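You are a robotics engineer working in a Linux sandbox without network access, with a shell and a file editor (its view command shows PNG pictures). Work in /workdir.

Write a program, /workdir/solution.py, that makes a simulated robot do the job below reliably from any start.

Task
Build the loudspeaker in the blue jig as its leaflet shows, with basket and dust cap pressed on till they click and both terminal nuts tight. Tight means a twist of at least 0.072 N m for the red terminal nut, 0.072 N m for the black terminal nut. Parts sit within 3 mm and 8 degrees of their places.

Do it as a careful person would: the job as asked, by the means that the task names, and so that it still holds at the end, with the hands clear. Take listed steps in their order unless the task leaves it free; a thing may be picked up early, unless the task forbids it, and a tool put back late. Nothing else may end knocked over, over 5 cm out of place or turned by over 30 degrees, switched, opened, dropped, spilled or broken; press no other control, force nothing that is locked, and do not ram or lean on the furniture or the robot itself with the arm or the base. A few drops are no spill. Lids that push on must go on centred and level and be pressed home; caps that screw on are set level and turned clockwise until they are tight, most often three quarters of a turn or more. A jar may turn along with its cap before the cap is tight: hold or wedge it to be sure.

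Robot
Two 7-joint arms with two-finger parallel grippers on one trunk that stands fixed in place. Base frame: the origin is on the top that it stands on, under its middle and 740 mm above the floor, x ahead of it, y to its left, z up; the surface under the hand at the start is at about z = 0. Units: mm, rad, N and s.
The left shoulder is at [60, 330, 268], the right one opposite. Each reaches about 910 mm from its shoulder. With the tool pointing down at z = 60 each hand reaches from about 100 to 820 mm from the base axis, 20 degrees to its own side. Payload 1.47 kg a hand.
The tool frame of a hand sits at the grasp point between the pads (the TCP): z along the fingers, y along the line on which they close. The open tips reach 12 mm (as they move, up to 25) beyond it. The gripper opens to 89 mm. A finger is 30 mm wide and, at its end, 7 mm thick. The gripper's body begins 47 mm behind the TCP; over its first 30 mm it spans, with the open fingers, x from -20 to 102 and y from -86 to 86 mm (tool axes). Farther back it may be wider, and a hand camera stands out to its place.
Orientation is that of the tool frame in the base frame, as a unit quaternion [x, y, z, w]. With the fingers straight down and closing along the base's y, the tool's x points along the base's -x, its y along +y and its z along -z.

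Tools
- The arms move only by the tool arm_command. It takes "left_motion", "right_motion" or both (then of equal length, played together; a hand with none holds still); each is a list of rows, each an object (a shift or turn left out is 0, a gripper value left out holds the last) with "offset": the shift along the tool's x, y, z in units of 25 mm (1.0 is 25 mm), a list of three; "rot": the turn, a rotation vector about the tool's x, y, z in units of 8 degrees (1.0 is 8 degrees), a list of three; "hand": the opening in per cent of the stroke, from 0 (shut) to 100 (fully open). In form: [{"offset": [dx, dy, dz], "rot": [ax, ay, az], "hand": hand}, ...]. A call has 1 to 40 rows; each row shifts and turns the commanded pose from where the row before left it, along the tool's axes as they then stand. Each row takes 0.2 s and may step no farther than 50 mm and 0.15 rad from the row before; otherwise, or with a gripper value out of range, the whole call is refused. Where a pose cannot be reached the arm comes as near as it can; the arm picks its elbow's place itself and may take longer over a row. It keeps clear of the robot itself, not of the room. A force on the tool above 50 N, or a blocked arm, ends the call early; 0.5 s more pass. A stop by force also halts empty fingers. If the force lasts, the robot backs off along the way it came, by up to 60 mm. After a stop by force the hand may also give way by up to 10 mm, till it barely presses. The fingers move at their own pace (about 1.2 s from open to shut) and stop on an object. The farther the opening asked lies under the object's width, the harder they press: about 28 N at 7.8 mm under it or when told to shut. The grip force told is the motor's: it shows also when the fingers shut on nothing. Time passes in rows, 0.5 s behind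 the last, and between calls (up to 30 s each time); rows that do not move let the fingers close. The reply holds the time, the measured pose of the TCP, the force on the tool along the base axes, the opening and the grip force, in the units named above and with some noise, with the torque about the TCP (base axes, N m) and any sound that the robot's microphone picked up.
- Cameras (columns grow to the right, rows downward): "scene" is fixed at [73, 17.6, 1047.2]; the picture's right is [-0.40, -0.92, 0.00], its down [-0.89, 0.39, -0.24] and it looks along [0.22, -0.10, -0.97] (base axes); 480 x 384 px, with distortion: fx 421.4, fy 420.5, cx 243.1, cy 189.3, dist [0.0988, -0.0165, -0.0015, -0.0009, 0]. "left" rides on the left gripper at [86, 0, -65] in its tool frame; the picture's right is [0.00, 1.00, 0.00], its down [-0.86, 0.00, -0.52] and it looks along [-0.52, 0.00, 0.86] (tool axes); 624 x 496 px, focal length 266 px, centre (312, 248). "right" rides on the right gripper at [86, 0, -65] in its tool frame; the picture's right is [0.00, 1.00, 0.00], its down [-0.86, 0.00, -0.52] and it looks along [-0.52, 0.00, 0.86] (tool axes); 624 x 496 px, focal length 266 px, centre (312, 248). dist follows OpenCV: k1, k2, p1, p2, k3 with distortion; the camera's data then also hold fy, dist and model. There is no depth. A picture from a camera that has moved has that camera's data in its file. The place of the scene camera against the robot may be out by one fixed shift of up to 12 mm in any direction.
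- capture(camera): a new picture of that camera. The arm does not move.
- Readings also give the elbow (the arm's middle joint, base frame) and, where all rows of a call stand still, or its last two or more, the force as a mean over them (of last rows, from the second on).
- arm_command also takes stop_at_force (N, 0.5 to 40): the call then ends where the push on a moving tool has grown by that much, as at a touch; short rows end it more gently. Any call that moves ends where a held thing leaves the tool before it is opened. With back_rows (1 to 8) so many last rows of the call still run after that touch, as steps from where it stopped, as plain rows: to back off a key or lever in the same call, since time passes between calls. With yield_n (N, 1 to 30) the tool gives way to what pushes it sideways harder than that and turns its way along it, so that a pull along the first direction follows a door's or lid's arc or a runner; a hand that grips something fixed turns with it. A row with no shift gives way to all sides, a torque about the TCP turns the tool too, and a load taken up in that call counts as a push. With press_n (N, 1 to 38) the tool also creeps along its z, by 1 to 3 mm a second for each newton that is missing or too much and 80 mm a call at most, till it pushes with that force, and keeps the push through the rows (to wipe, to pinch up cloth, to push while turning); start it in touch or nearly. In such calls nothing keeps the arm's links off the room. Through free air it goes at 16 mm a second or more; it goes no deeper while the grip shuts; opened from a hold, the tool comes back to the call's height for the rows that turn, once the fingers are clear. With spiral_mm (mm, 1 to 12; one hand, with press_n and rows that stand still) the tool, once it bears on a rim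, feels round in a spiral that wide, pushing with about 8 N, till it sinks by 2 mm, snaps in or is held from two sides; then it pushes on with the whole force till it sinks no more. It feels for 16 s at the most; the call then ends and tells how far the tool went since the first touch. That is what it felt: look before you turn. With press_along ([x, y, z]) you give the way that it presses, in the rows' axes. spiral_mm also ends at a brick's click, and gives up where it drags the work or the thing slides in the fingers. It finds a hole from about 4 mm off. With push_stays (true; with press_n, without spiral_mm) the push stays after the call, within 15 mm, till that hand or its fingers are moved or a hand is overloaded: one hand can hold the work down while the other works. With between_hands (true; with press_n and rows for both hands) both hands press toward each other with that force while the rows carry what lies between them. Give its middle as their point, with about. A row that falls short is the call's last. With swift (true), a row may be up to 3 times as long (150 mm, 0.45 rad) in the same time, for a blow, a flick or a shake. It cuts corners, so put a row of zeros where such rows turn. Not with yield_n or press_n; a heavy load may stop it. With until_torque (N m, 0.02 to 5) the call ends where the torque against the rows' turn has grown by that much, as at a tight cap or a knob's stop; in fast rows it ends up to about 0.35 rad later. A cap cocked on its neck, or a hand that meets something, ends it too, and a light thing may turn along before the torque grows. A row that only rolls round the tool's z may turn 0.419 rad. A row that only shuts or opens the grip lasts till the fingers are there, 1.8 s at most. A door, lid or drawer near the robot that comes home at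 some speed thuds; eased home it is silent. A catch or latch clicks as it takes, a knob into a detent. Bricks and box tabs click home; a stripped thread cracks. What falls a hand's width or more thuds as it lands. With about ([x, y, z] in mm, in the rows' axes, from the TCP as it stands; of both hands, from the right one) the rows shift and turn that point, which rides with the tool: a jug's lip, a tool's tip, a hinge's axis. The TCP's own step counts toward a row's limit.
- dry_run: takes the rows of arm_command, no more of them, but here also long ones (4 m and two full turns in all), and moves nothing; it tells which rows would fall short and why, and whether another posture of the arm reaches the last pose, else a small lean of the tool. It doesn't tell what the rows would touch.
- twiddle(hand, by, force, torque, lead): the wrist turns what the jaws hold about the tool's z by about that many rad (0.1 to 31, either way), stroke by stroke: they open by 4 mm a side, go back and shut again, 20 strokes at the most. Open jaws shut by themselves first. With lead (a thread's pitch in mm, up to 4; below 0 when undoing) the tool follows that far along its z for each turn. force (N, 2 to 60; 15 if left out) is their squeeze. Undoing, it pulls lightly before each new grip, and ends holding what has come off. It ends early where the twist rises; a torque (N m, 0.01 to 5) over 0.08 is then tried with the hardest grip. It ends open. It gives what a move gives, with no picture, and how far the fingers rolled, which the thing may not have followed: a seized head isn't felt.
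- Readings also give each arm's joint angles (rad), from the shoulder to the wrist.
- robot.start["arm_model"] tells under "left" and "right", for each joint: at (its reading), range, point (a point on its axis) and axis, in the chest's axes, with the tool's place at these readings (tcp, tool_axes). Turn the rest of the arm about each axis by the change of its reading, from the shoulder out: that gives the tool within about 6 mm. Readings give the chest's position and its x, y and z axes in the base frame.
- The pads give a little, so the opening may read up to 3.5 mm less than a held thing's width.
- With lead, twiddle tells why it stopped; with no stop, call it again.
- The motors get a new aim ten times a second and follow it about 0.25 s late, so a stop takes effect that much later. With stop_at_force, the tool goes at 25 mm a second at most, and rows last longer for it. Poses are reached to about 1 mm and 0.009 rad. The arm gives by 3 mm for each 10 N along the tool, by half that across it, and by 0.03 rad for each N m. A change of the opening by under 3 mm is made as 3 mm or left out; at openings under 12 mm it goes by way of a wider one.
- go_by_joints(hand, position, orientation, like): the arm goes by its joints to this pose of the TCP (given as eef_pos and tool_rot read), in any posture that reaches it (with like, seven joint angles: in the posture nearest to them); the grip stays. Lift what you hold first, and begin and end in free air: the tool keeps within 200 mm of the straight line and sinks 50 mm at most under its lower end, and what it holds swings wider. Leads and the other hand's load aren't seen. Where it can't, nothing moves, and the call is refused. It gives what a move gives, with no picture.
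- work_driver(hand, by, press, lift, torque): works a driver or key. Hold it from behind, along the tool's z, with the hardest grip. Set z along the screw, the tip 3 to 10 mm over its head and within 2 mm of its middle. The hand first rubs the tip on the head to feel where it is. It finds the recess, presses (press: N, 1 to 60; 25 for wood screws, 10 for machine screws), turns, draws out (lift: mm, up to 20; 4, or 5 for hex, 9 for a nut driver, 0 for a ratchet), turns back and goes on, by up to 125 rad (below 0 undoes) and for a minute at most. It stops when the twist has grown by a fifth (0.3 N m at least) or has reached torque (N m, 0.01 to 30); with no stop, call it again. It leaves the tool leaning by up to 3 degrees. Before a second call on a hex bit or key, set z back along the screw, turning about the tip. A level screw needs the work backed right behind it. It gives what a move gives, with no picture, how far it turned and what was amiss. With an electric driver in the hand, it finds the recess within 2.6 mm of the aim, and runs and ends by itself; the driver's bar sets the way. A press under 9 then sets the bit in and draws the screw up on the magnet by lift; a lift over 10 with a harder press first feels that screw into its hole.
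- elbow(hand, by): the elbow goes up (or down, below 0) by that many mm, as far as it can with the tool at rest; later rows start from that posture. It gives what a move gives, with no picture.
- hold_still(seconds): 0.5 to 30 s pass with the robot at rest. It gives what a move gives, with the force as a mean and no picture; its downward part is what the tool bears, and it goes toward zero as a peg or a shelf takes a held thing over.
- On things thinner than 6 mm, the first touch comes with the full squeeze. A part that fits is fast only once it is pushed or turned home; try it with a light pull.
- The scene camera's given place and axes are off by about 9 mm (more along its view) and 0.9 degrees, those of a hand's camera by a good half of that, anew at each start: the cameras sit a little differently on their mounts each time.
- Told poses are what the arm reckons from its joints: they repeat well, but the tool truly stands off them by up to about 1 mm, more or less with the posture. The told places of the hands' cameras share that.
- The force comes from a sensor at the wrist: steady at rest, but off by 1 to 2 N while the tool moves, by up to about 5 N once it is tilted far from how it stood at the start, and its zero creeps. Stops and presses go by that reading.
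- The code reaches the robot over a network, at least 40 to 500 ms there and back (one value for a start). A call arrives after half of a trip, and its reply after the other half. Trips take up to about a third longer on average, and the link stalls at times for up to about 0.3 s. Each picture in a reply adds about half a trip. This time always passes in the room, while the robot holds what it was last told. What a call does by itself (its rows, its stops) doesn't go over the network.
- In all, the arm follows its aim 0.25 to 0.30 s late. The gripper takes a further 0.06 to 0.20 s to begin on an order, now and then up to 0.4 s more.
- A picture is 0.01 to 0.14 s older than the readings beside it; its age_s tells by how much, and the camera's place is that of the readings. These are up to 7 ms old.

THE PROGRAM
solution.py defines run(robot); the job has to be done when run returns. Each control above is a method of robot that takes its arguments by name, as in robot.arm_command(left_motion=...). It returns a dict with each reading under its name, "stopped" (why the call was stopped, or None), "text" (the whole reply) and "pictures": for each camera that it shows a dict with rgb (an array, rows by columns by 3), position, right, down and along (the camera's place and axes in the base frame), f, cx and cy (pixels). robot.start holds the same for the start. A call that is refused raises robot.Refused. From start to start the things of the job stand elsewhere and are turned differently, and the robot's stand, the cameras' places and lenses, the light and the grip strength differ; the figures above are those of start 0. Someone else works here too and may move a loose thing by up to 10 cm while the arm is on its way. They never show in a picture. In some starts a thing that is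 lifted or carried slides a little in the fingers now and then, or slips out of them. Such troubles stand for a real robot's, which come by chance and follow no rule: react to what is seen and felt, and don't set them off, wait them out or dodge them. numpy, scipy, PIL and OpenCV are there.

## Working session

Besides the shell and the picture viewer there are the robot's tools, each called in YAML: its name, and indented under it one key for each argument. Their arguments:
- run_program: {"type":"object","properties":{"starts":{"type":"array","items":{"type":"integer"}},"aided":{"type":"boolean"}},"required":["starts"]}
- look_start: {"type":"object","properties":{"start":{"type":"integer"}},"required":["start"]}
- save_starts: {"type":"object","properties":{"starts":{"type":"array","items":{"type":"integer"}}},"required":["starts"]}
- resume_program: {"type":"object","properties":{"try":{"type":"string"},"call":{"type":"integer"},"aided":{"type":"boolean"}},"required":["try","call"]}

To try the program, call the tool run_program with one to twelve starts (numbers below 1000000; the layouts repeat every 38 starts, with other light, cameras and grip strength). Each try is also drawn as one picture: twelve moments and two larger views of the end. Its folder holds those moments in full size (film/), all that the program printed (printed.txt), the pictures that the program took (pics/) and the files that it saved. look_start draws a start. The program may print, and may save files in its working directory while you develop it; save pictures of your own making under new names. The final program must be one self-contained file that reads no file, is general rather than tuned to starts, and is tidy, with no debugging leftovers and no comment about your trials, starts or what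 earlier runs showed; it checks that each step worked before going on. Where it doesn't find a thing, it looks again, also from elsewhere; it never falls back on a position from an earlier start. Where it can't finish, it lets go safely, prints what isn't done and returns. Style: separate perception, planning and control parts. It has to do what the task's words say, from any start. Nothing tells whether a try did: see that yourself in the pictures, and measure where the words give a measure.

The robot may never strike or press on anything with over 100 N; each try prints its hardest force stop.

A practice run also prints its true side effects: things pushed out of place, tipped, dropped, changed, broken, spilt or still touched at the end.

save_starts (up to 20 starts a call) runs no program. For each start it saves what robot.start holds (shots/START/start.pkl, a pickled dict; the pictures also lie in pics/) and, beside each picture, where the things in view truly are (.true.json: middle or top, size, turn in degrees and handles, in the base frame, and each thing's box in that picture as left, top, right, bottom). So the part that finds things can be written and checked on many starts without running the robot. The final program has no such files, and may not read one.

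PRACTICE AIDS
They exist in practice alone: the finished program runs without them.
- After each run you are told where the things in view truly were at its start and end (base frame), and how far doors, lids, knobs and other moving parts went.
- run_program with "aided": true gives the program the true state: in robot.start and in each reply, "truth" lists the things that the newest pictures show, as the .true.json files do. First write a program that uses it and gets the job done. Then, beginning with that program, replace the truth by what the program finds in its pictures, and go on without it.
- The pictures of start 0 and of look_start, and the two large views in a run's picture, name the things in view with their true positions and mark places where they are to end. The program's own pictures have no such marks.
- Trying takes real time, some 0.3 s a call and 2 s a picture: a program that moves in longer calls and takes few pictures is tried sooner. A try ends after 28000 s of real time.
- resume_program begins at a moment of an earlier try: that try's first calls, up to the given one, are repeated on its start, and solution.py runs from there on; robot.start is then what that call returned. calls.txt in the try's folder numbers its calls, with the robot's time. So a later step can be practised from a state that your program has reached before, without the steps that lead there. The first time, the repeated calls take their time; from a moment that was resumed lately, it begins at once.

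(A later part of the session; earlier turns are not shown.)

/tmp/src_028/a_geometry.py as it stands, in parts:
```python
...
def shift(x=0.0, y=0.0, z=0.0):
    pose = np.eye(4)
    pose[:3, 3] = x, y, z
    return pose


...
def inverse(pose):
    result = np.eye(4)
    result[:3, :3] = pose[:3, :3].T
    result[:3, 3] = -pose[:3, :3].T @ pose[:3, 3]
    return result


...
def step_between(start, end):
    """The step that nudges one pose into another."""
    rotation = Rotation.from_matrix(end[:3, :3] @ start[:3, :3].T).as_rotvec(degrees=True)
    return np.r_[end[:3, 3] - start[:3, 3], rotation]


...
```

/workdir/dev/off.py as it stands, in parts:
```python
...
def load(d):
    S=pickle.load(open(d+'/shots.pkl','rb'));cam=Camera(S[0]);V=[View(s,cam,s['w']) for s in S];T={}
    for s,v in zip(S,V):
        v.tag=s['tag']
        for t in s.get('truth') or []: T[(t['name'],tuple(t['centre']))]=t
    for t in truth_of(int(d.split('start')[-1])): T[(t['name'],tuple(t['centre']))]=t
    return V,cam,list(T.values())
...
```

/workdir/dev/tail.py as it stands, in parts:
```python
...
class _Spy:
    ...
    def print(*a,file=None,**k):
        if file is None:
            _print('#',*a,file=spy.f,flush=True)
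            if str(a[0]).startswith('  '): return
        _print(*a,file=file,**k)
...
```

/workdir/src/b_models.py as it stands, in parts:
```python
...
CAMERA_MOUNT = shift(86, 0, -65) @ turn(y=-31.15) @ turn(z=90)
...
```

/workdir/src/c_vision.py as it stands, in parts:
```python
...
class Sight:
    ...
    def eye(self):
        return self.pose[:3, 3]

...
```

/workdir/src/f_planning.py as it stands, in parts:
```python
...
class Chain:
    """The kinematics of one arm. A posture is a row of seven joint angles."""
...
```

```bash
cd /workdir && grep -h "prepared" runs/03*/log.txt runs/028*/log.txt; grep -n "overreach" src/*.py | cut -c1-60; sed -n 1,95p src/c_*.py; cat src/i_*.py
```

```text
#   prepared [gasket segment] -4.9 [ 0.5 -2.8 -5.2] [ 11.3   7.  -14.2   0.1   0.4  -0.2]
#   prepared [gasket segment] -3.3 [-2.6  0.3 -3.5] [  7.1  -2.9 -14.5  -0.3  -0.1  -0.1]
#   prepared [] -0.7 [ 0.7 -0.3 -0.6] [-0.7 -0.6  7.6  0.  -0.5  0.1]
#   prepared [gasket segment] -0.6 [ 0.2  1.1 -0.8] [-1.9 -3.6  5.7 -0.2 -0.3  0.1]
#   prepared [] -0.5 [ 1.  -0.3 -0.4] [-0.7  2.3  4.2 -0.5  0.1 -0. ]
#   prepared [] -1.0 [ 0.8 -0.6 -0.8] [-5.2 -1.5  5.8 -0.1  0.1 -0.1]
#   prepared [] -1.0 [-1.   0.4 -0.6] [-0.6 -7.  -2.4 -0.3 -0.1 -0.1]
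#   prepared [] -0.3 [ 1.2  0.8 -0.6] [ 1.9  0.5 -6.5 -0.1 -0.4  0.2]
#   prepared [] -0.3 [-0.7 -0.8 -0.5] [-6.6 -5.9  7.  -0.2 -0.4 -0.1]
#   prepared [] -0.2 [-0.3  0.6 -0.5] [ 2.4  0.9 -4.1  0.2 -0.2  0.2]
#   prepared [] -0.6 [ 1.2  0.7 -0.9] [ 9.4 -1.2 -5.9  0.1 -0.3  0.2]
#   prepared [] -2.0 [-1.4 -2.2 -2.1] [-8.7  0.1 -2.1  0.2  0.1 -0.1]
#   prepared [] -0.6 [ 0.   0.2 -0.3] [ 2.7  1.7 -8.5  0.4  0.2 -0.1]
#   prepared [gasket segment] -0.4 [-0.8 -1.1 -0.8] [ 2.7 -1.8 -7.   0.1 -0.3  0. ]
#   prepared [] -0.0 [-0.3 -0.4 -0.7] [ 0.8 -0.4  4.9 -0.3 -0.6 -0.3]
#   prepared [] -0.5 [ 1.1  0.1 -0.7] [ 2.5  0.9  0.6 -0.6  0.2  0.1]
src/j_handling.py:9:    `overreach` is how much farther the 
src/j_handling.py:14:        self.overreach, self.failed = 0
src/j_handling.py:25:        self.overreach = arm.pose[2, 3]
src/j_handling.py:110:        return thing.pose @ inverse(ho
src/j_handling.py:118:        pose = shift(*(thing.middle - 
src/k_task.py:107:        pose = shift(z=self.overreach) @ s
src/k_task.py:135:            arm.glide(shift(z=max(nut.plac
src/k_task.py:226:        print('  prepared', builder.scene.
# ======================================================================================
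# Perception: pictures, and models fitted to their edges
# ======================================================================================


class Camera:
    """A hand camera: its lens, its pose in the tool frame, and the hue that it gives the table."""

    def __init__(self, picture):
        self.focal, self.centre = picture['f'], np.array([picture['cx'], picture['cy']]) - 0.5
        self.mount, self.table_hue = CAMERA_MOUNT, None


def sample(image, pixels):
    pixels = np.asarray(pixels, np.float32)
    values = cv2.remap(image, pixels.reshape(len(pixels), -1, 2), None, cv2.INTER_LINEAR,
                       borderMode=cv2.BORDER_REPLICATE)
    return values.reshape(pixels.shape[:-1] + image.shape[2:])


def edge_field(image, floor):
    """The direction of the edge at each pixel as a doubled angle, with a length from 0 (flat) to 1 (sharp)."""
    right, down = (cv2.Scharr(image, cv2.CV_32F, *order, scale=1 / 32) for order in ((1, 0), (0, 1)))
    xx, yy, xy = (right * right).sum(2), (down * down).sum(2), (right * down).sum(2)
    return np.dstack([xx - yy, 2 * xy]) / (xx + yy + np.float32(floor ** 2))[..., None]


def tints_of(tones):
    """How blue, how green and how bright each pixel is, on logarithmic scales."""
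    return 2 * np.log(tones) @ np.float32([[-1, -0.5, 1 / 3], [0, 1, 1 / 3], [1, -0.5, 1 / 3]])


def local_mean(image, mask, radius, default, least):
    """The mean of the masked pixels round each pixel. Where there are hardly any, it goes over to a default."""
    total, share = (cv2.GaussianBlur(np.float32(part), (0, 0), radius) for part in (image * mask[..., None], mask))
    return np.float32((total + least * default) / (share[..., None] + least))


def doubled(directions):
    x, y = np.moveaxis(directions, -1, 0)
    return np.stack([x * x - y * y, 2 * x * y], -1)


class Sight:
    """What the hand camera has before it at some pose of the tool."""

    def __init__(self, tool, camera, opening):
        self.tool, self.camera, self.fingers = tool, camera, finger_boxes(opening)

    @property
    def pose(self):
        return self.tool @ self.camera.mount

    @property
    def eye(self):
        return self.pose[:3, 3]

    def project(self, points):
        local = carry(inverse(self.pose), points)
        return local[..., :2] / np.maximum(local[..., 2:], 1e-3) * self.camera.focal + self.camera.centre

    def rays(self, pixels):
        slopes = (np.asarray(pixels, float) - self.camera.centre) / self.camera.focal
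        return unit(np.insert(slopes, 2, 1.0, axis=-1) @ self.pose[:3, :3].T)

    def frames(self, points):
        return (np.abs(self.project(points) - self.camera.centre) < self.camera.centre - 4).all(-1)

    def shows(self, points, margin=0.8):
        """Whether points lie within the picture and not behind the fingers."""
        seen, local = self.frames(points), carry(inverse(self.tool), points)
        for box in self.fingers:
            seen[seen] = ~box.hides(self.camera.mount[:3, 3], local[seen], margin)
        return seen


class View(Sight):
    """A picture of the hand camera."""

    def __init__(self, picture, camera, opening):
        told = shift(*picture['position'])
        told[:3, :3] = Rotation.from_matrix(np.c_[picture['right'], picture['down'], picture['along']]).as_matrix()
        super().__init__(told @ inverse(CAMERA_MOUNT), camera, opening)
        self.rgb = np.ascontiguousarray(picture['rgb'], np.uint8)
        self.tones = cv2.GaussianBlur(np.sqrt(self.rgb + np.float32(10)), (0, 0), 0.6)
        self.grain = float(np.median(length(np.diff(self.tones[::4], axis=1)))) + 0.015
        self.edges = edge_field(self.tones, 2.5 * self.grain)
        self.tints = self.against_table(tints_of(self.tones))

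    def against_table(self, tints):
        """Takes the table's hue and its brightness nearby off the tints, and with them the light's cast."""
        if self.camera.table_hue is None:
            spots = grid(range(130, 440, 6), range(-460, 0, 6), [0])
            hues = sample(tints, self.project(spots[self.shows(spots, 4)]))[:, :2]
            self.camera.table_hue = np.median(hues[hues[:, 0] < np.percentile(hues[:, 0], 20) + 0.05], 0)
# ======================================================================================
# Control: looking
# ======================================================================================


class Observer:
    """Takes the right hand's camera about, to keep the scene up to date.

    `views` are the pictures since anything was last moved, and `lost` is a thing that is no longer where it was.
    """

    def __init__(self, robot):
        self.robot, self.scene = robot, Scene()
        self.arm = Arm(robot, 'right', self.scene)
        self.planner, self.camera = self.arm.planner, self.arm.camera
        self.views, self.lost = [], None

    def look(self):
        self.views.append(self.arm.look())
        return self.views[-1]

    def look_from(self, poses, count=None):
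        """Takes a picture from each pose that the arm gets to, or from the first few."""
        views = []
        for pose in poses:
            try:
                self.arm.travel(pose)
            except Trouble:
                continue
            views.append(self.look())
            if len(views) == count:
                break
        return views

    def survey(self, area, count):
        self.arm.set_opening(FULL_OPENING)
        return self.look_from(survey_poses(self.planner, self.camera, area, self.views, count, self.arm.posture))

    def look_at(self, thing, eyes=()):
        poses = viewpoints(self.planner, self.camera, thing, self.arm.hand, eyes, self.arm.posture)
        return self.look_from(itertools.islice(poses, 6), 1)

    def park_left_arm(self):
        left, parked = Arm(self.robot, 'left', self.scene), tool_pose((470, 480, 400), 20)
        left.swing(parked, left.planner.chain.postures(parked[None])[0][0])

    def explore(self):
        """Finds the wall, the jig, the leaflet and the parts."""
        scene = self.scene
        self.views.append(self.arm.view_in(self.robot.start))
        scene.wall = find_wall(Chart(self.views, scene, (0, -1100), (400, -400), [])) + 15
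        self.find_jig()
        scene.leaflet = find_leaflet(scene.jig, self.views)
        self.survey(scene.area(), 9)
        scene.wall -= 60
        scene.wall = find_wall(Chart(self.views, scene, (0, scene.wall), (400, -400), [])) + 2
        scene.leaflet = find_leaflet(scene.jig, self.views)
        scene.discover(self.views, scene.area())
        upright = [thing for thing in scene.things() if thing.shape not in (CONE, CONE_STAND, GASKET)]
        calibrate(self.camera, upright, self.views, (3, 2, 1.5))

    def find_jig(self):
        """Finds the jig, and looks at it from all round to learn where the camera sits on the hand."""
        scene = self.scene
        area = np.array([[100, scene.wall + 150], [560, scene.wall + 600]])
        for _ in range(5):
            self.survey(area, 2)
            scene.jig = jig = find_jig(self.views, scene, area)
            if jig:
                outward = heading(jig.place[:2] - RIGHT_COLUMN.at)
                sides = (-130, 115), (-60, 140), (10, 115), (80, 140), (150, 115)
                views = self.look_from(tool_pose(carry(jig.pose, (-24, 0, height)), outward + yaw)
                                       for yaw, height in sides)
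                scene.jig = calibrate_on_jig(self.camera, jig, views, self.views)
            if scene.jig:
                return
        raise Trouble('the jig was not found')

    def lose(self, thing):
        """Notes that a thing has gone from its place."""
        if thing in self.scene.loose:
            self.scene.loose.remove(thing)
        self.scene.disturbed.add(thing.shape)
        self.views, self.lost = [], thing

    def take_stock(self, area, stray=None):
        """Brings the scene up to date in an area. A stray shape is sought in any pose."""
        self.scene.forget_moved(self.views)
        self.scene.discover(self.views, area)
        if stray in self.scene.missing() and self.views:
            middle = np.r_[area.mean(0), 0]
            views = sorted(self.views, key=lambda view: length(view.eye - middle))[:int(np.ptp(area[:, 0]) / 38)]
            self.scene.discover_stray(stray, views, area, open_seats(self.scene, stray))

    def find_lost(self):
        """Looks round the place where a thing was lost."""
        scene, thing, self.lost = self.scene, self.lost, None
        area = scene.area(thing.middle, 150)
        self.survey(area, 2)
        self.take_stock(area)
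        if thing.shape in scene.missing():
            self.survey(area, 2)
            for _ in range(3):
                self.look_at(Thing(MAGNET, shift(*thing.middle[:2], 40)), [view.eye for view in self.views[4:]])
            self.take_stock(area, thing.shape)

    def locate(self, thing, views):
        """Measures a loose thing in some close views, and checks that all round it is as it was."""
        scene, others = self.scene, self.scene.around(thing)
        fitted, match = scene.measure(thing, views)
        print('  locate', thing.shape, step_between(thing.pose, fitted.pose).round(1), fitted.place.round(1), round(match, 2))  # DEV
        NOTE('locate', fitted, views, others)  # DEV
        if match > (FAINT_MATCH if thing.shape is GASKET else GOOD_MATCH):
            thing.pose = fitted.pose
        elif best_views(thing, views, scene, others, 1):
            self.lose(thing)
            raise Trouble(f'the {thing.shape} is not where it was')
        for other in scene.forget_moved(views[-1:], thing):
            self.lose(other)
            raise Trouble(f'the {other.shape} is not where it was')
```

```bash
cd /workdir && cat > /tmp/g.py <<'E'
exec(open('/workdir/dev/off.py').read())
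import re
for d in sorted(glob.glob('runs/031_*')+glob.glob('runs/028_*')+glob.glob('runs/025_*')):
    R=pickle.load(open(d+'/rec.pkl','rb'))
    L={}
    for l in open(d+'/log.txt'):
        m=re.match(r'(\d+) \w+ .*-> [\d.]+ (\[[^]]*\])',l)
        if m: L[int(m[1])]=np.array(eval(m[2]))
    A=[];b=[]
    for p in R['shots'][1:]:
        if p['call']-1 in L:
            told=shift(*p['position']);told[:3,:3]=Rotation.from_matrix(np.c_[p['right'],p['down'],p['along']]).as_matrix()
            T=told@inverse(CAMERA_MOUNT);A.append(np.c_[T[:3,:3],np.eye(3)]);b.append(T[:3,3]-L[p['call']-1])
    A=np.vstack(A);b=np.hstack(b);x=np.linalg.lstsq(A,b,rcond=None)[0]
    print(d,x,np.std((A@x-b).reshape(-1,3),0),R['shots'][0]['f'])
E
python3 /tmp/g.py; grep -n "CAMERA_MOUNT" src/*.py; grep -n "def calibrate" -A32 src/*.py | cut -d- -f3- | head -90
```

```text
runs/025_start39 [ 0.33 -0.    0.31 -0.65 -0.35 -0.36] [0.18 0.15 0.18] 266.4
runs/025_start42 [ 0.32  0.04  0.29 -0.14  0.9  -0.46] [0.16 0.18 0.15] 266.4
runs/025_start44 [ 0.35 -0.07  0.32  1.02  0.21 -0.43] [0.15 0.14 0.17] 266.4
runs/025_start50 [ 0.32 -0.1   0.31  0.88 -0.78 -0.53] [0.16 0.16 0.17] 266.4
runs/025_start51 [ 0.34 -0.01  0.5   0.82  0.94 -0.35] [0.15 0.15 0.17] 266.4
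runs/025_start57 [ 0.33  0.    0.28 -0.29  0.83 -0.38] [0.15 0.15 0.16] 266.4
runs/028_start39 [ 0.32 -0.    0.25 -0.66 -0.35 -0.42] [0.15 0.15 0.18] 266.4
runs/028_start42 [ 0.31  0.07  0.41 -0.13  0.93 -0.29] [0.12 0.18 0.17] 266.4
runs/028_start51 [ 0.33 -0.02  0.18  0.83  0.92 -0.67] [0.14 0.16 0.15] 266.4
runs/028_start77 [ 2.45 -0.01  1.73 -0.84 -0.06 -0.17] [0.14 0.14 0.15] 266.4
runs/028_start78 [ 0.34  0.18  0.21  0.36  0.69 -0.44] [0.15 0.15 0.2 ] 266.4
runs/028_start79 [ 0.34  0.11  0.37 -0.51 -0.89 -0.36] [0.15 0.16 0.17] 266.4
runs/028_start80 [ 0.32 -0.12  0.19 -0.96 -0.4  -0.56] [0.13 0.15 0.16] 266.4
runs/028_start81 [ 0.31  0.02  0.3   0.89 -0.23 -0.38] [0.16 0.15 0.17] 266.4
runs/031_start83 [-2.3  -0.03  4.8   0.93 -0.37 -0.38] [0.15 0.15 0.15] 266.4
runs/031_start84 [-1.37 -0.04  3.1  -1.1   0.57 -0.5 ] [0.15 0.16 0.19] 266.4
runs/031_start85 [ 0.33  0.01  0.25  0.86 -0.32 -0.5 ] [0.14 0.17 0.18] 266.4
runs/031_start86 [ 0.32  0.1   0.24  0.61  0.7  -0.47] [0.14 0.16 0.17] 266.4
runs/031_start87 [ 0.32  0.1   0.39  0.48 -0.73 -0.28] [0.16 0.14 0.16] 266.4
runs/031_start90 [ 0.33  0.02  0.46  0.28 -0.74 -0.24] [0.17 0.17 0.18] 266.4
runs/031_start91 [ 0.33  0.04  0.35 -0.99  0.24 -0.47] [0.13 0.16 0.17] 266.4
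runs/031_start92 [ 0.34 -0.06  0.39  0.78  0.32 -0.3 ] [0.16 0.16 0.17] 266.4
src/b_models.py:265:CAMERA_MOUNT = shift(86, 0, -65) @ turn(y=-31.15) @ turn(z=90)
src/b_models.py:295:                                    Box('black', (-14, -14, -30), (14, 14, 0), CAMERA_MOUNT)]
src/c_vision.py:11:        self.mount, self.table_hue = CAMERA_MOUNT, None
src/c_vision.py:83:        super().__init__(told @ inverse(CAMERA_MOUNT), camera, opening)
src/d_finding.py:220:    fits = [(0.6, None, CAMERA_MOUNT)]
src/d_finding.py:222:        camera.mount, guess = CAMERA_MOUNT, Thing(JIG, pose)
src/k_task.py:226:        print('  prepared', builder.scene.missing(), round(builder.overreach, 1), builder.arm.bias.round(1), step_between(CAMERA_MOUNT, builder.camera.mount).round(1))  # DEV
src/c_vision.py:254:def calibrate(camera, things, views, reaches):
    """Finds where the camera sits on the hand, and where some things stand, so that all the views agree."""
    pairs = [(index, outline) for index, thing in enumerate(things) for outline in outlines_of(thing, views, least=0.5)]
    mount, poses = camera.mount, [thing.pose for thing in things]

    def poses_for(values):
        camera.mount = nudged(mount, values[:6])
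        for thing, pose, step in zip(things, poses, values[6:].reshape(-1, 6)):
            thing.pose = nudged(pose, step)
        return [things[index].pose for index, _ in pairs]

    slack = [5, 5, 5, 1, 1, 1] + [value for thing in things for value in (5, 5, 0.3, 0, 0, 3 * (not thing.shape.round))]
    poses_for(settle([outline for _, outline in pairs], poses_for, slack, reaches))



src/d_finding.py:218:def calibrate_on_jig(camera, jig, close_views, views):
    """Calibrates the camera on the jig, taken either way round. Gives the jig, or None if neither way fits."""
    fits = [(0.6, None, CAMERA_MOUNT)]
    for pose in (jig.pose, jig.pose @ JIG_REVERSED) if len(outlines_of(jig, close_views, least=0.5)) > 2 else ():
        camera.mount, guess = CAMERA_MOUNT, Thing(JIG, pose)
        calibrate(camera, [guess], close_views, (24, 20, 16, 12, 8, 5, 3, 2))
        calibrate(camera, [guess], views, (6, 4, 3, 2, 1.5))
        fits.append((refine(guess, close_views)[1], guess, camera.mount))
    print('  jig', [round(fit[0], 2) for fit in fits])  # DEV
    _, jig, camera.mount = max(fits, key=lambda fit: fit[0])
    return jig


def find_leaflet(jig, views):
    """The leaflet stands propped up behind the jig."""
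    leaflet = Thing(LEAFLET, shift(jig.place[0] + 160, jig.place[1]))
    sheet = grid(range(-45, 260, 18), range(-279, 280, 18), [0])
    depths = np.minimum(sheet[:, 0], 210 - np.abs(sheet[:, 1]))
    inside, outside = (carry(turn(y=-54), sheet[chosen]) for chosen in ((depths > 0) & (depths < 45), depths < 0))
    outside[:, 2] = np.maximum(outside[:, 2], 0)
    facing = [view for view in views if (view.eye - leaflet.place) @ turn(y=-54)[:3, 2] > 120]
    facing = sorted(facing, key=lambda view: -view.shows(inside).sum())[:6]
    leaflet = paint_search(leaflet, Traces(['paper'], facing), (40, 60, 0, 0, 0, 4),
                           [('paper', inside, 1), ('paper', outside[::2], -1)])
    return refine(leaflet, facing, span=5)[0]


def find_wall(chart):
    """Where the wall meets the table on the right. It runs parallel to the robot's x."""
    seen = sum(chart.weights) > 0.02
    votes = np.sign(np.sum(seen * (chart.painted('wall', 0) - chart.painted('table', 0)), 1))
    return chart.low[1] + chart.CELL * np.cumsum(votes + 1e-3).argmax()
```

save_starts:
  starts: [77,83,84,100,101,102,103,104,105,106,107,108,109,110,111,112,113,114,115,116]

```text
shots/77: start.pkl, pics/000_scene.true.json, pics/000_right.true.json, pics/000_left.true.json
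shots/83: start.pkl, pics/000_scene.true.json, pics/000_right.true.json, pics/000_left.true.json
shots/84: start.pkl, pics/000_scene.true.json, pics/000_right.true.json, pics/000_left.true.json
shots/100: start.pkl, pics/000_scene.true.json, pics/000_right.true.json, pics/000_left.true.json
shots/101: start.pkl, pics/000_scene.true.json, pics/000_right.true.json, pics/000_left.true.json
shots/102: start.pkl, pics/000_scene.true.json, pics/000_right.true.json, pics/000_left.true.json
shots/103: start.pkl, pics/000_scene.true.json, pics/000_right.true.json, pics/000_left.true.json
shots/104: start.pkl, pics/000_scene.true.json, pics/000_right.true.json, pics/000_left.true.json
shots/105: start.pkl, pics/000_scene.true.json, pics/000_right.true.json, pics/000_left.true.json
shots/106: start.pkl, pics/000_scene.true.json, pics/000_right.true.json, pics/000_left.true.json
shots/107: start.pkl, pics/000_scene.true.json, pics/000_right.true.json, pics/000_left.true.json
shots/108: start.pkl, pics/000_scene.true.json, pics/000_right.true.json, pics/000_left.true.json
shots/109: start.pkl, pics/000_scene.true.json, pics/000_right.true.json, pics/000_left.true.json
shots/110: start.pkl, pics/000_scene.true.json, pics/000_right.true.json, pics/000_left.true.json
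shots/111: start.pkl, pics/000_scene.true.json, pics/000_right.true.json, pics/000_left.true.json
shots/112: start.pkl, pics/000_scene.true.json, pics/000_right.true.json, pics/000_left.true.json
shots/113: start.pkl, pics/000_scene.true.json, pics/000_right.true.json, pics/000_left.true.json
shots/114: start.pkl, pics/000_scene.true.json, pics/000_right.true.json, pics/000_left.true.json
shots/115: start.pkl, pics/000_scene.true.json, pics/000_right.true.json, pics/000_left.true.json
shots/116: start.pkl, pics/000_scene.true.json, pics/000_right.true.json, pics/000_left.true.json
```

save_starts:
  starts: [5001,17342,29877,48211,77777,123456,234567,345678,456789,567890,678901,789012,890123,901234,999999,31415,271828,161803,141421,173205]

```text
shots/5001: start.pkl, pics/000_scene.true.json, pics/000_right.true.json, pics/000_left.true.json
shots/17342: start.pkl, pics/000_scene.true.json, pics/000_right.true.json, pics/000_left.true.json
shots/29877: start.pkl, pics/000_scene.true.json, pics/000_right.true.json, pics/000_left.true.json
shots/48211: start.pkl, pics/000_scene.true.json, pics/000_right.true.json, pics/000_left.true.json
shots/77777: start.pkl, pics/000_scene.true.json, pics/000_right.true.json, pics/000_left.true.json
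shots/123456: start.pkl, pics/000_scene.true.json, pics/000_right.true.json, pics/000_left.true.json
shots/234567: start.pkl, pics/000_scene.true.json, pics/000_right.true.json, pics/000_left.true.json
shots/345678: start.pkl, pics/000_scene.true.json, pics/000_right.true.json, pics/000_left.true.json
shots/456789: start.pkl, pics/000_scene.true.json, pics/000_right.true.json, pics/000_left.true.json
shots/567890: start.pkl, pics/000_scene.true.json, pics/000_right.true.json, pics/000_left.true.json
shots/678901: start.pkl, pics/000_scene.true.json, pics/000_right.true.json, pics/000_left.true.json
shots/789012: start.pkl, pics/000_scene.true.json, pics/000_right.true.json, pics/000_left.true.json
shots/890123: start.pkl, pics/000_scene.true.json, pics/000_right.true.json, pics/000_left.true.json
shots/901234: start.pkl, pics/000_scene.true.json, pics/000_right.true.json, pics/000_left.true.json
shots/999999: start.pkl, pics/000_scene.true.json, pics/000_right.true.json, pics/000_left.true.json
shots/31415: start.pkl, pics/000_scene.true.json, pics/000_right.true.json, pics/000_left.true.json
shots/271828: start.pkl, pics/000_scene.true.json, pics/000_right.true.json, pics/000_left.true.json
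shots/161803: start.pkl, pics/000_scene.true.json, pics/000_right.true.json, pics/000_left.true.json
shots/141421: start.pkl, pics/000_scene.true.json, pics/000_right.true.json, pics/000_left.true.json
shots/173205: start.pkl, pics/000_scene.true.json, pics/000_right.true.json, pics/000_left.true.json
```

```bash
cd /workdir && cat > /tmp/g.py <<'E'
exec(open('/workdir/dev/off.py').read())
ks=sorted(int(d.split('/')[-1]) for d in glob.glob('shots/*'))
for k in ks:
    s=pickle.load(open(f'shots/{k}/start.pkl','rb'));p=s['pictures']['right']
    told=shift(*p['position']);told[:3,:3]=Rotation.from_matrix(np.c_[p['right'],p['down'],p['along']]).as_matrix()
    T=shift(*s['right_eef_pos']);T[:3,:3]=Rotation.from_quat(s['right_tool_rot']).as_matrix()
    d=step_between(CAMERA_MOUNT,inverse(T)@told)
    ch=Chain(s,'right')
    if k>=38 or np.abs(d).max()>1.6: print(k,k%38,d,p['f'],p['cx'],p['cy'],p['rgb'].shape[:2],set(p)-{'rgb','position','right','down','along','f','cx','cy'},s['chest position'],ch.shoulder.round())
print(s.keys())
E
python3 /tmp/g.py
```

```text
2 2 [ 3.5   0.8   2.9  -0.01  0.1  -0.09] 266.4 312.0 248.0 (496, 624) {'age_s'} [0.2, -0.0, 268.0] [  60. -330.  268.]
19 19 [-4.3   0.4   6.3   0.03  0.07 -0.05] 266.4 312.0 248.0 (496, 624) {'age_s'} [0.0, 0.2, 268.0] [  60. -330.  268.]
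33 33 [-1.   -0.5   3.2  -0.03 -0.02 -0.12] 266.4 312.0 248.0 (496, 624) {'age_s'} [0.1, 0.0, 268.0] [  60. -330.  268.]
77 1 [ 3.27 -0.1   1.92  0.01  0.11  0.02] 266.4 312.0 248.0 (496, 624) {'age_s'} [-0.2, -0.0, 267.9] [  60. -330.  268.]
83 7 [-3.4  -0.4   5.2  -0.02  0.03 -0.02] 266.4 312.0 248.0 (496, 624) {'age_s'} [-0.0, -0.1, 268.1] [  60. -330.  268.]
84 8 [-0.62  0.7   3.43 -0.03  0.2   0.05] 266.4 312.0 248.0 (496, 624) {'age_s'} [0.1, -0.2, 268.0] [  60. -330.  268.]
100 24 [-0.5  -0.33  0.7  -0.05  0.05 -0.02] 266.4 312.0 248.0 (496, 624) {'age_s'} [-0.1, 0.0, 268.0] [  60. -330.  268.]
101 25 [-0.2  -0.5   0.7  -0.05  0.01 -0.12] 266.4 312.0 248.0 (496, 624) {'age_s'} [0.1, 0.3, 267.9] [  60. -330.  268.]
102 26 [ 1.4   0.23  0.6   0.19 -0.1  -0.01] 266.4 312.0 248.0 (496, 624) {'age_s'} [0.1, -0.1, 268.0] [  60. -330.  268.]
103 27 [ 0.   -0.4   0.8  -0.01  0.09 -0.07] 266.4 312.0 248.0 (496, 624) {'age_s'} [-0.1, -0.2, 267.8] [  60. -330.  268.]
104 28 [ 0.73 -0.7   0.67  0.03 -0.04 -0.11] 266.4 312.0 248.0 (496, 624) {'age_s'} [0.2, 0.1, 267.9] [  60. -330.  268.]
105 29 [ 0.6   0.9   0.3   0.02 -0.03  0.  ] 266.4 312.0 248.0 (496, 624) {'age_s'} [0.2, -0.1, 268.0] [  60. -330.  268.]
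106 30 [ 0.6  -0.83  0.7  -0.02 -0.01 -0.07] 266.4 312.0 248.0 (496, 624) {'age_s'} [-0.0, -0.2, 268.0] [  60. -330.  268.]
107 31 [ 0.03 -0.93  0.77 -0.03 -0.06 -0.07] 266.4 312.0 248.0 (496, 624) {'age_s'} [0.1, 0.0, 267.9] [  60. -330.  268.]
108 32 [1.3  0.66 0.8  0.12 0.06 0.03] 266.4 312.0 248.0 (496, 624) {'age_s'} [0.0, 0.0, 268.1] [  60. -330.  268.]
109 33 [-0.3   0.2   0.5   0.02  0.05 -0.07] 266.4 312.0 248.0 (496, 624) {'age_s'} [-0.1, -0.1, 268.0] [  60. -330.  268.]
110 34 [ 1.2   0.    0.8  -0.01 -0.03 -0.  ] 266.4 312.0 248.0 (496, 624) {'age_s'} [0.0, 0.0, 268.0] [  60. -330.  268.]
111 35 [ 0.1  -0.53  0.8  -0.05  0.02  0.08] 266.4 312.0 248.0 (496, 624) {'age_s'} [-0.0, 0.0, 268.0] [  60. -330.  268.]
112 36 [ 0.97  0.9   0.63 -0.12  0.09  0.04] 266.4 312.0 248.0 (496, 624) {'age_s'} [0.1, -0.0, 267.9] [  60. -330.  268.]
113 37 [-0.2   0.9   0.7  -0.12  0.05  0.06] 266.4 312.0 248.0 (496, 624) {'age_s'} [-0.2, 0.0, 267.8] [  60. -330.  268.]
114 0 [ 0.23  1.27  1.07 -0.03 -0.09  0.  ] 266.4 312.0 248.0 (496, 624) {'age_s'} [-0.0, -0.1, 267.9] [  60. -330.  268.]
115 1 [-0.6   0.7   0.9  -0.01  0.13 -0.06] 266.4 312.0 248.0 (496, 624) {'age_s'} [0.0, -0.1, 268.0] [  60. -330.  268.]
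116 2 [-0.23  0.57  0.43  0.14  0.13  0.1 ] 266.4 312.0 248.0 (496, 624) {'age_s'} [0.1, -0.0, 267.9] [  60. -330.  268.]
5001 23 [-0.6  -0.63  0.5   0.03  0.02  0.06] 266.4 312.0 248.0 (496, 624) {'age_s'} [0.2, -0.1, 268.0] [  60. -330.  268.]
17342 14 [-0.4   0.4   0.7   0.02  0.08 -0.05] 266.4 312.0 248.0 (496, 624) {'age_s'} [-0.1, -0.2, 268.1] [  60. -330.  268.]
29877 9 [-4.5  -0.8   7.9   0.09  0.07  0.  ] 266.4 312.0 248.0 (496, 624) {'age_s'} [-0.0, 0.0, 268.0] [  60. -330.  268.]
31415 27 [-0.1  -0.86  0.6   0.05  0.08  0.01] 266.4 312.0 248.0 (496, 624) {'age_s'} [0.2, -0.1, 268.0] [  60. -330.  268.]
48211 27 [ 0.4   1.17  0.6  -0.04  0.06  0.02] 266.4 312.0 248.0 (496, 624) {'age_s'} [-0.1, 0.1, 267.9] [  60. -330.  268.]
77777 29 [-0.5  -0.2   0.5   0.02  0.01  0.05] 266.4 312.0 248.0 (496, 624) {'age_s'} [-0.2, 0.1, 268.1] [  60. -330.  268.]
123456 32 [ 0.   -1.13  0.8  -0.11 -0.03  0.13] 266.4 312.0 248.0 (496, 624) {'age_s'} [-0.0, 0.2, 267.9] [  60. -330.  268.]
141421 23 [-0.2  -0.6   0.6  -0.06  0.15  0.02] 266.4 312.0 248.0 (496, 624) {'age_s'} [-0.1, 0.1, 267.9] [  60. -330.  268.]
161803 37 [ 1.    0.7   0.6   0.01  0.07 -0.06] 266.4 312.0 248.0 (496, 624) {'age_s'} [-0.1, -0.1, 268.2] [  60. -330.  268.]
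173205 1 [ 0.5  -0.8   0.8  -0.09 -0.02  0.02] 266.4 312.0 248.0 (496, 624) {'age_s'} [-0.2, 0.1, 268.1] [  60. -330.  268.]
234567 31 [ 1.3  -0.23  0.5  -0.07 -0.01  0.1 ] 266.4 312.0 248.0 (496, 624) {'age_s'} [0.1, -0.0, 267.9] [  60. -330.  268.]
271828 14 [ 1.2  -0.45  0.5   0.09 -0.12 -0.02] 266.4 312.0 248.0 (496, 624) {'age_s'} [-0.1, -0.1, 268.1] [  60. -330.  268.]
345678 30 [ 1.1  -0.7   0.8   0.02  0.11 -0.07] 266.4 312.0 248.0 (496, 624) {'age_s'} [0.0, 0.1, 268.0] [  60. -330.  268.]
456789 29 [ 0.3   0.7   0.9  -0.03  0.    0.17] 266.4 312.0 248.0 (496, 624) {'age_s'} [0.1, 0.1, 268.1] [  60. -330.  268.]
567890 18 [ 0.6   0.27  1.   -0.03  0.11  0.09] 266.4 312.0 248.0 (496, 624) {'age_s'} [-0.0, 0.2, 267.9] [  60. -330.  268.]
678901 31 [0.77 0.43 0.53 0.03 0.08 0.  ] 266.4 312.0 248.0 (496, 624) {'age_s'} [0.0, 0.1, 267.9] [  60. -330.  268.]
789012 18 [-0.23 -0.67  0.63 -0.04  0.07 -0.07] 266.4 312.0 248.0 (496, 624) {'age_s'} [0.1, 0.1, 267.9] [  60. -330.  268.]
890123 11 [ 1.   -0.93  0.9  -0.08  0.04  0.05] 266.4 312.0 248.0 (496, 624) {'age_s'} [0.0, 0.0, 268.1] [  60. -330.  268.]
901234 26 [ 1.   -0.7   0.8   0.11 -0.06 -0.04] 266.4 312.0 248.0 (496, 624) {'age_s'} [-0.0, -0.1, 268.1] [  60. -330.  268.]
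999999 29 [ 1.7  -0.3   1.1  -0.06 -0.07 -0.01] 266.4 312.0 248.0 (496, 624) {'age_s'} [0.0, 0.0, 267.9] [  60. -330.  268.]
dict_keys(['stopped', 'text', 't', 'left_eef_pos', 'left_tool_rot', 'left_contact_force', 'left_torque', 'left_width', 'left_finger_force', 'left_joint angles', 'left_elbow', 'right_eef_pos', 'right_tool_rot', 'right_contact_force', 'right_torque', 'right_width', 'right_finger_force', 'right_joint angles', 'right_elbow', 'chest position', 'chest axes', 'head pan, tilt', 'pictures', 'arm_model'])
```

```bash
cd /workdir && cat dev/ed.py && ./pr 031_start92 200 | sed -n '/--- black collar/,$p' | head -90
```

```text
def sub(p,*pairs):
    p='/workdir/src/'+[f for f in __import__('os').listdir('/workdir/src') if f.startswith(p)][0];s=open(p).read()
    for a,b in zip(pairs[::2],pairs[1::2]):
        if isinstance(a,tuple): i=s.index(a[0]);s=s[:i]+b+(s[s.index(a[1],i):] if a[1] else '')
        else: assert a in s,(p,a); s=s.replace(a,b)
    open(p,'w').write(s)
--- black collar 365.5 226
locate black collar [-0.1 0 -0.3] [508.4 -334 -0.6] 0.87
down black collar lean 0 15 14.7 True [-0.3 0 -0.1 0 0 -0.1]
grip [-0.5 -0.1 0] 0.7
load 14.7 [-0.4 -0.1 0] 0.3
seat [0 0 -0.7 0.2 -0.1 0.1] [-0.4 -0.1 0.2] False
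basket [1 0 28.2 0.2 -0.1 -0.2] 0.77
built black collar [0 -0.2 -0.2 -0.9 -1.3 0] 0.89 True
--- red collar 402.0 251
locate red collar [-0.2 -0.7 -0.3] [319.1 -571.2 -0.4] 0.95
down red collar lean 42 15 14.7 False [0.1 0.3 0.1 -0.1 -0.2 -0.1]
grip [-1.2 -0.1 1.1] 0.98
load 14.5 [-0.1 -0.3 0.1] 0.3
aside [327 -430 30.] 0 [0 -0.1 0 -0.2 0 0.1]
locate red collar [-0.5 1.2 -0.1] [329.5 -441.3 -0.1] 0.94
down red collar lean 0 15 14.7 True [-0.2 -0.3 0.3 0.2 0 0]
grip [-0.7 0 0] 0.98
load 14.7 [-0.2 -0.1 0] 0.2
seat [0.3 0.1 -0.8 0 0 0.2] [-0.4 -0.4 0] False
basket [1.2 -0.5 28.5 0.1 -0.1 -0.6] 0.75
built red collar [-0.3 -0.6 0.6 -1.5 1 0] 0.87 True
--- red nut 473.8 296
locate red nut [0.1 -0.3 0.3] [471.3 -220.1 0.1] 0.94
down red nut lean 0 20.5 20.4 True [-0.1 0.3 0.2 -0.1 0 -0.1]
grip [-0.1 0.1 0] 0.97
load 20.4 [-1.2 0.1 3.2 -0.9 2.2 0] 1.1
seat [0.4 0 2.7 0 0 0.1] [-0.1 -0.7 0.5] True
seat [0.6 0.5 2.7 0.1 0.1 0] [-0.4 -0.8 0.4] True
seat [0.9 -0.2 2.8 0.1 0.1 0] [-1.2 -1 0.2] True
seat [1.1 0.5 3 0.1 0 0] [-0.8 -1.4 0.2] True
seat [0 0.6 3.7 0 0.3 0] [-0.5 -1.4 -0.8] True
seat [-0.2 0.3 3 0.1 0.1 0] [-0.8 -0.9 0.7] True
seat [0.1 -0.6 2.9 0.1 0.1 0] [-0.4 -0.6 0.2] True
seat [0.7 -0.4 3 0.1 0.1 0] [-1.2 -0.4 0.6] True
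Trouble: the red nut does not go in.
load 20.4 [1.5 0.2 0] 1.2
aside [270 -155 31.] 0 [-0.4 -0.2 61.8 0.1 -0.1 0]
--- red nut 529.8 336
either way [0 -0.1 0] [180 -0.06 0]
locate red nut [2.8 -3.1 -0.1] [271.9 -156.4 -0.1] 0.0
Trouble: the red nut is not where it was.
--- red nut 579.0 368
found red nut [275 -155 64.] 55 0.58
either way [46.12 56.82 0.79] [134.65 56.86 0.71]
locate red nut [-0.8 1.4 -1.2 11.5 10.9 8.5] [274.6 -153.4 62.8] 0.79
either way [27.92 59.8 0.63] [135.3 59.23 0.62]
locate red nut [-1.5 -0.1 0 -9.6 16.5 -2.2] [273.1 -153.5 62.8] 0.63
either way [38.72 57.04 0.6] [145.99 58.46 0.62]
locate red nut [-8.8 -2.4 11.3 -152.4 3.8 -89.8] [264.3 -155.9 74.1] 0.62
Trouble: it is not clear how the red nut lies.
--- red nut 670.0 419
either way [142.53 59.47 0.75] [17.44 59.83 0.78]
locate red nut [7.7 1.5 -12.4 158.5 -2.5 75] [272 -154.4 61.7] 0.78
either way [1.97 59.48 0.85] [177.27 61.25 0.87]
locate red nut [-2.4 -0.2 -2 -2.8 19.1 0] [269.6 -154.6 59.7] 0.85
either way [2.81 59.28 0.73] [176.66 60.98 0.74]
locate red nut [0.4 -0.3 -0.1 -1.1 -3.9 0] [270.1 -155 59.6] 0.73
Trouble: it is not clear how the red nut lies.
--- red nut 703.6 442
either way [2.15 59.15 0.76] [177.64 60.94 0.76]
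locate red nut [0.1 0.1 -0.2 0.6 0.4 0] [270.2 -154.9 59.4] 0.76
down red nut lean 0 20.5 20.4 True [-0.2 -0.7 0.1 -0.1 -0.3 -0.2]
grip [-0.7 0 0] 0.73
load 20.4 [0 -0.1 0.5 0.4 6.4 -0.1] 0.5
seat [0.1 0.4 16.3 -0.3 -0.1 0.1] [-0.3 -1 -0.9] True
seat [-0.3 0.5 15.2 -0.2 -0.3 0.1] [-0.7 -0.8 -0.8] True
seat [1 0.1 13.8 -0.2 -0.3 0] [-0.6 -0.7 -1.2] True
seat [0.4 1.3 14.4 -0.4 -0.1 0] [-0.9 -1 -1.1] True
seat [-0.4 1.4 14.5 -0.3 -0.1 0] [-0.3 -0.7 -0.3] True
seat [-1 0 14.6 -0.3 -0.1 0] [-0.8 -0.4 -0.7] True
seat [-0.4 -0.8 14 -0.3 -0.1 0] [-0.4 -1.4 -0.6] True
seat [0.5 -1.1 7.1 -0.2 0 0] [-0.4 -0.8 -1] True
Trouble: the red nut does not go in.
load 20.4 [-0.7 -0.1 0] 0.5
aside [270 -154 31.] 0 [-0.4 0.5 18.6 0.1 -0.5 0]
--- red nut 756.5 482
either way [0 0 0.29] [180 -0.12 0.32]
locate red nut [3.5 -3.6 0] [273.5 -158.1 0] 0.29
Trouble: the red nut is not where it was.
forget dust cap [386 -142 0.]
found red nut [267 -151 32.] 133 0.89
--- red nut 806.1 514
either way [129.52 17.02 0.88] [50.67 16.99 0.88]
locate red nut [7.2 -7.5 -8.9 82.3 -83.5 135] [274.1 -158.6 23.6] 0.88
either way [48.13 16.38 0.83] [135.08 16.16 0.75]
locate red nut [0.1 0.3 -1 3 0.6 3] [274.2 -158.4 22.6] 0.83
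either way [45.01 16.69 0.8] [135.17 16.65 0.82]
locate red nut [-0.2 -0.1 -0.1 2.7 1.7 -1.2] [274 -158.5 22.4] 0.8
down red nut lean 0 20.5 20.4 True [0.2 0 0.3 -0.1 0 -0.1]
grip [0 0 0 0 0 0.] 0.91
```

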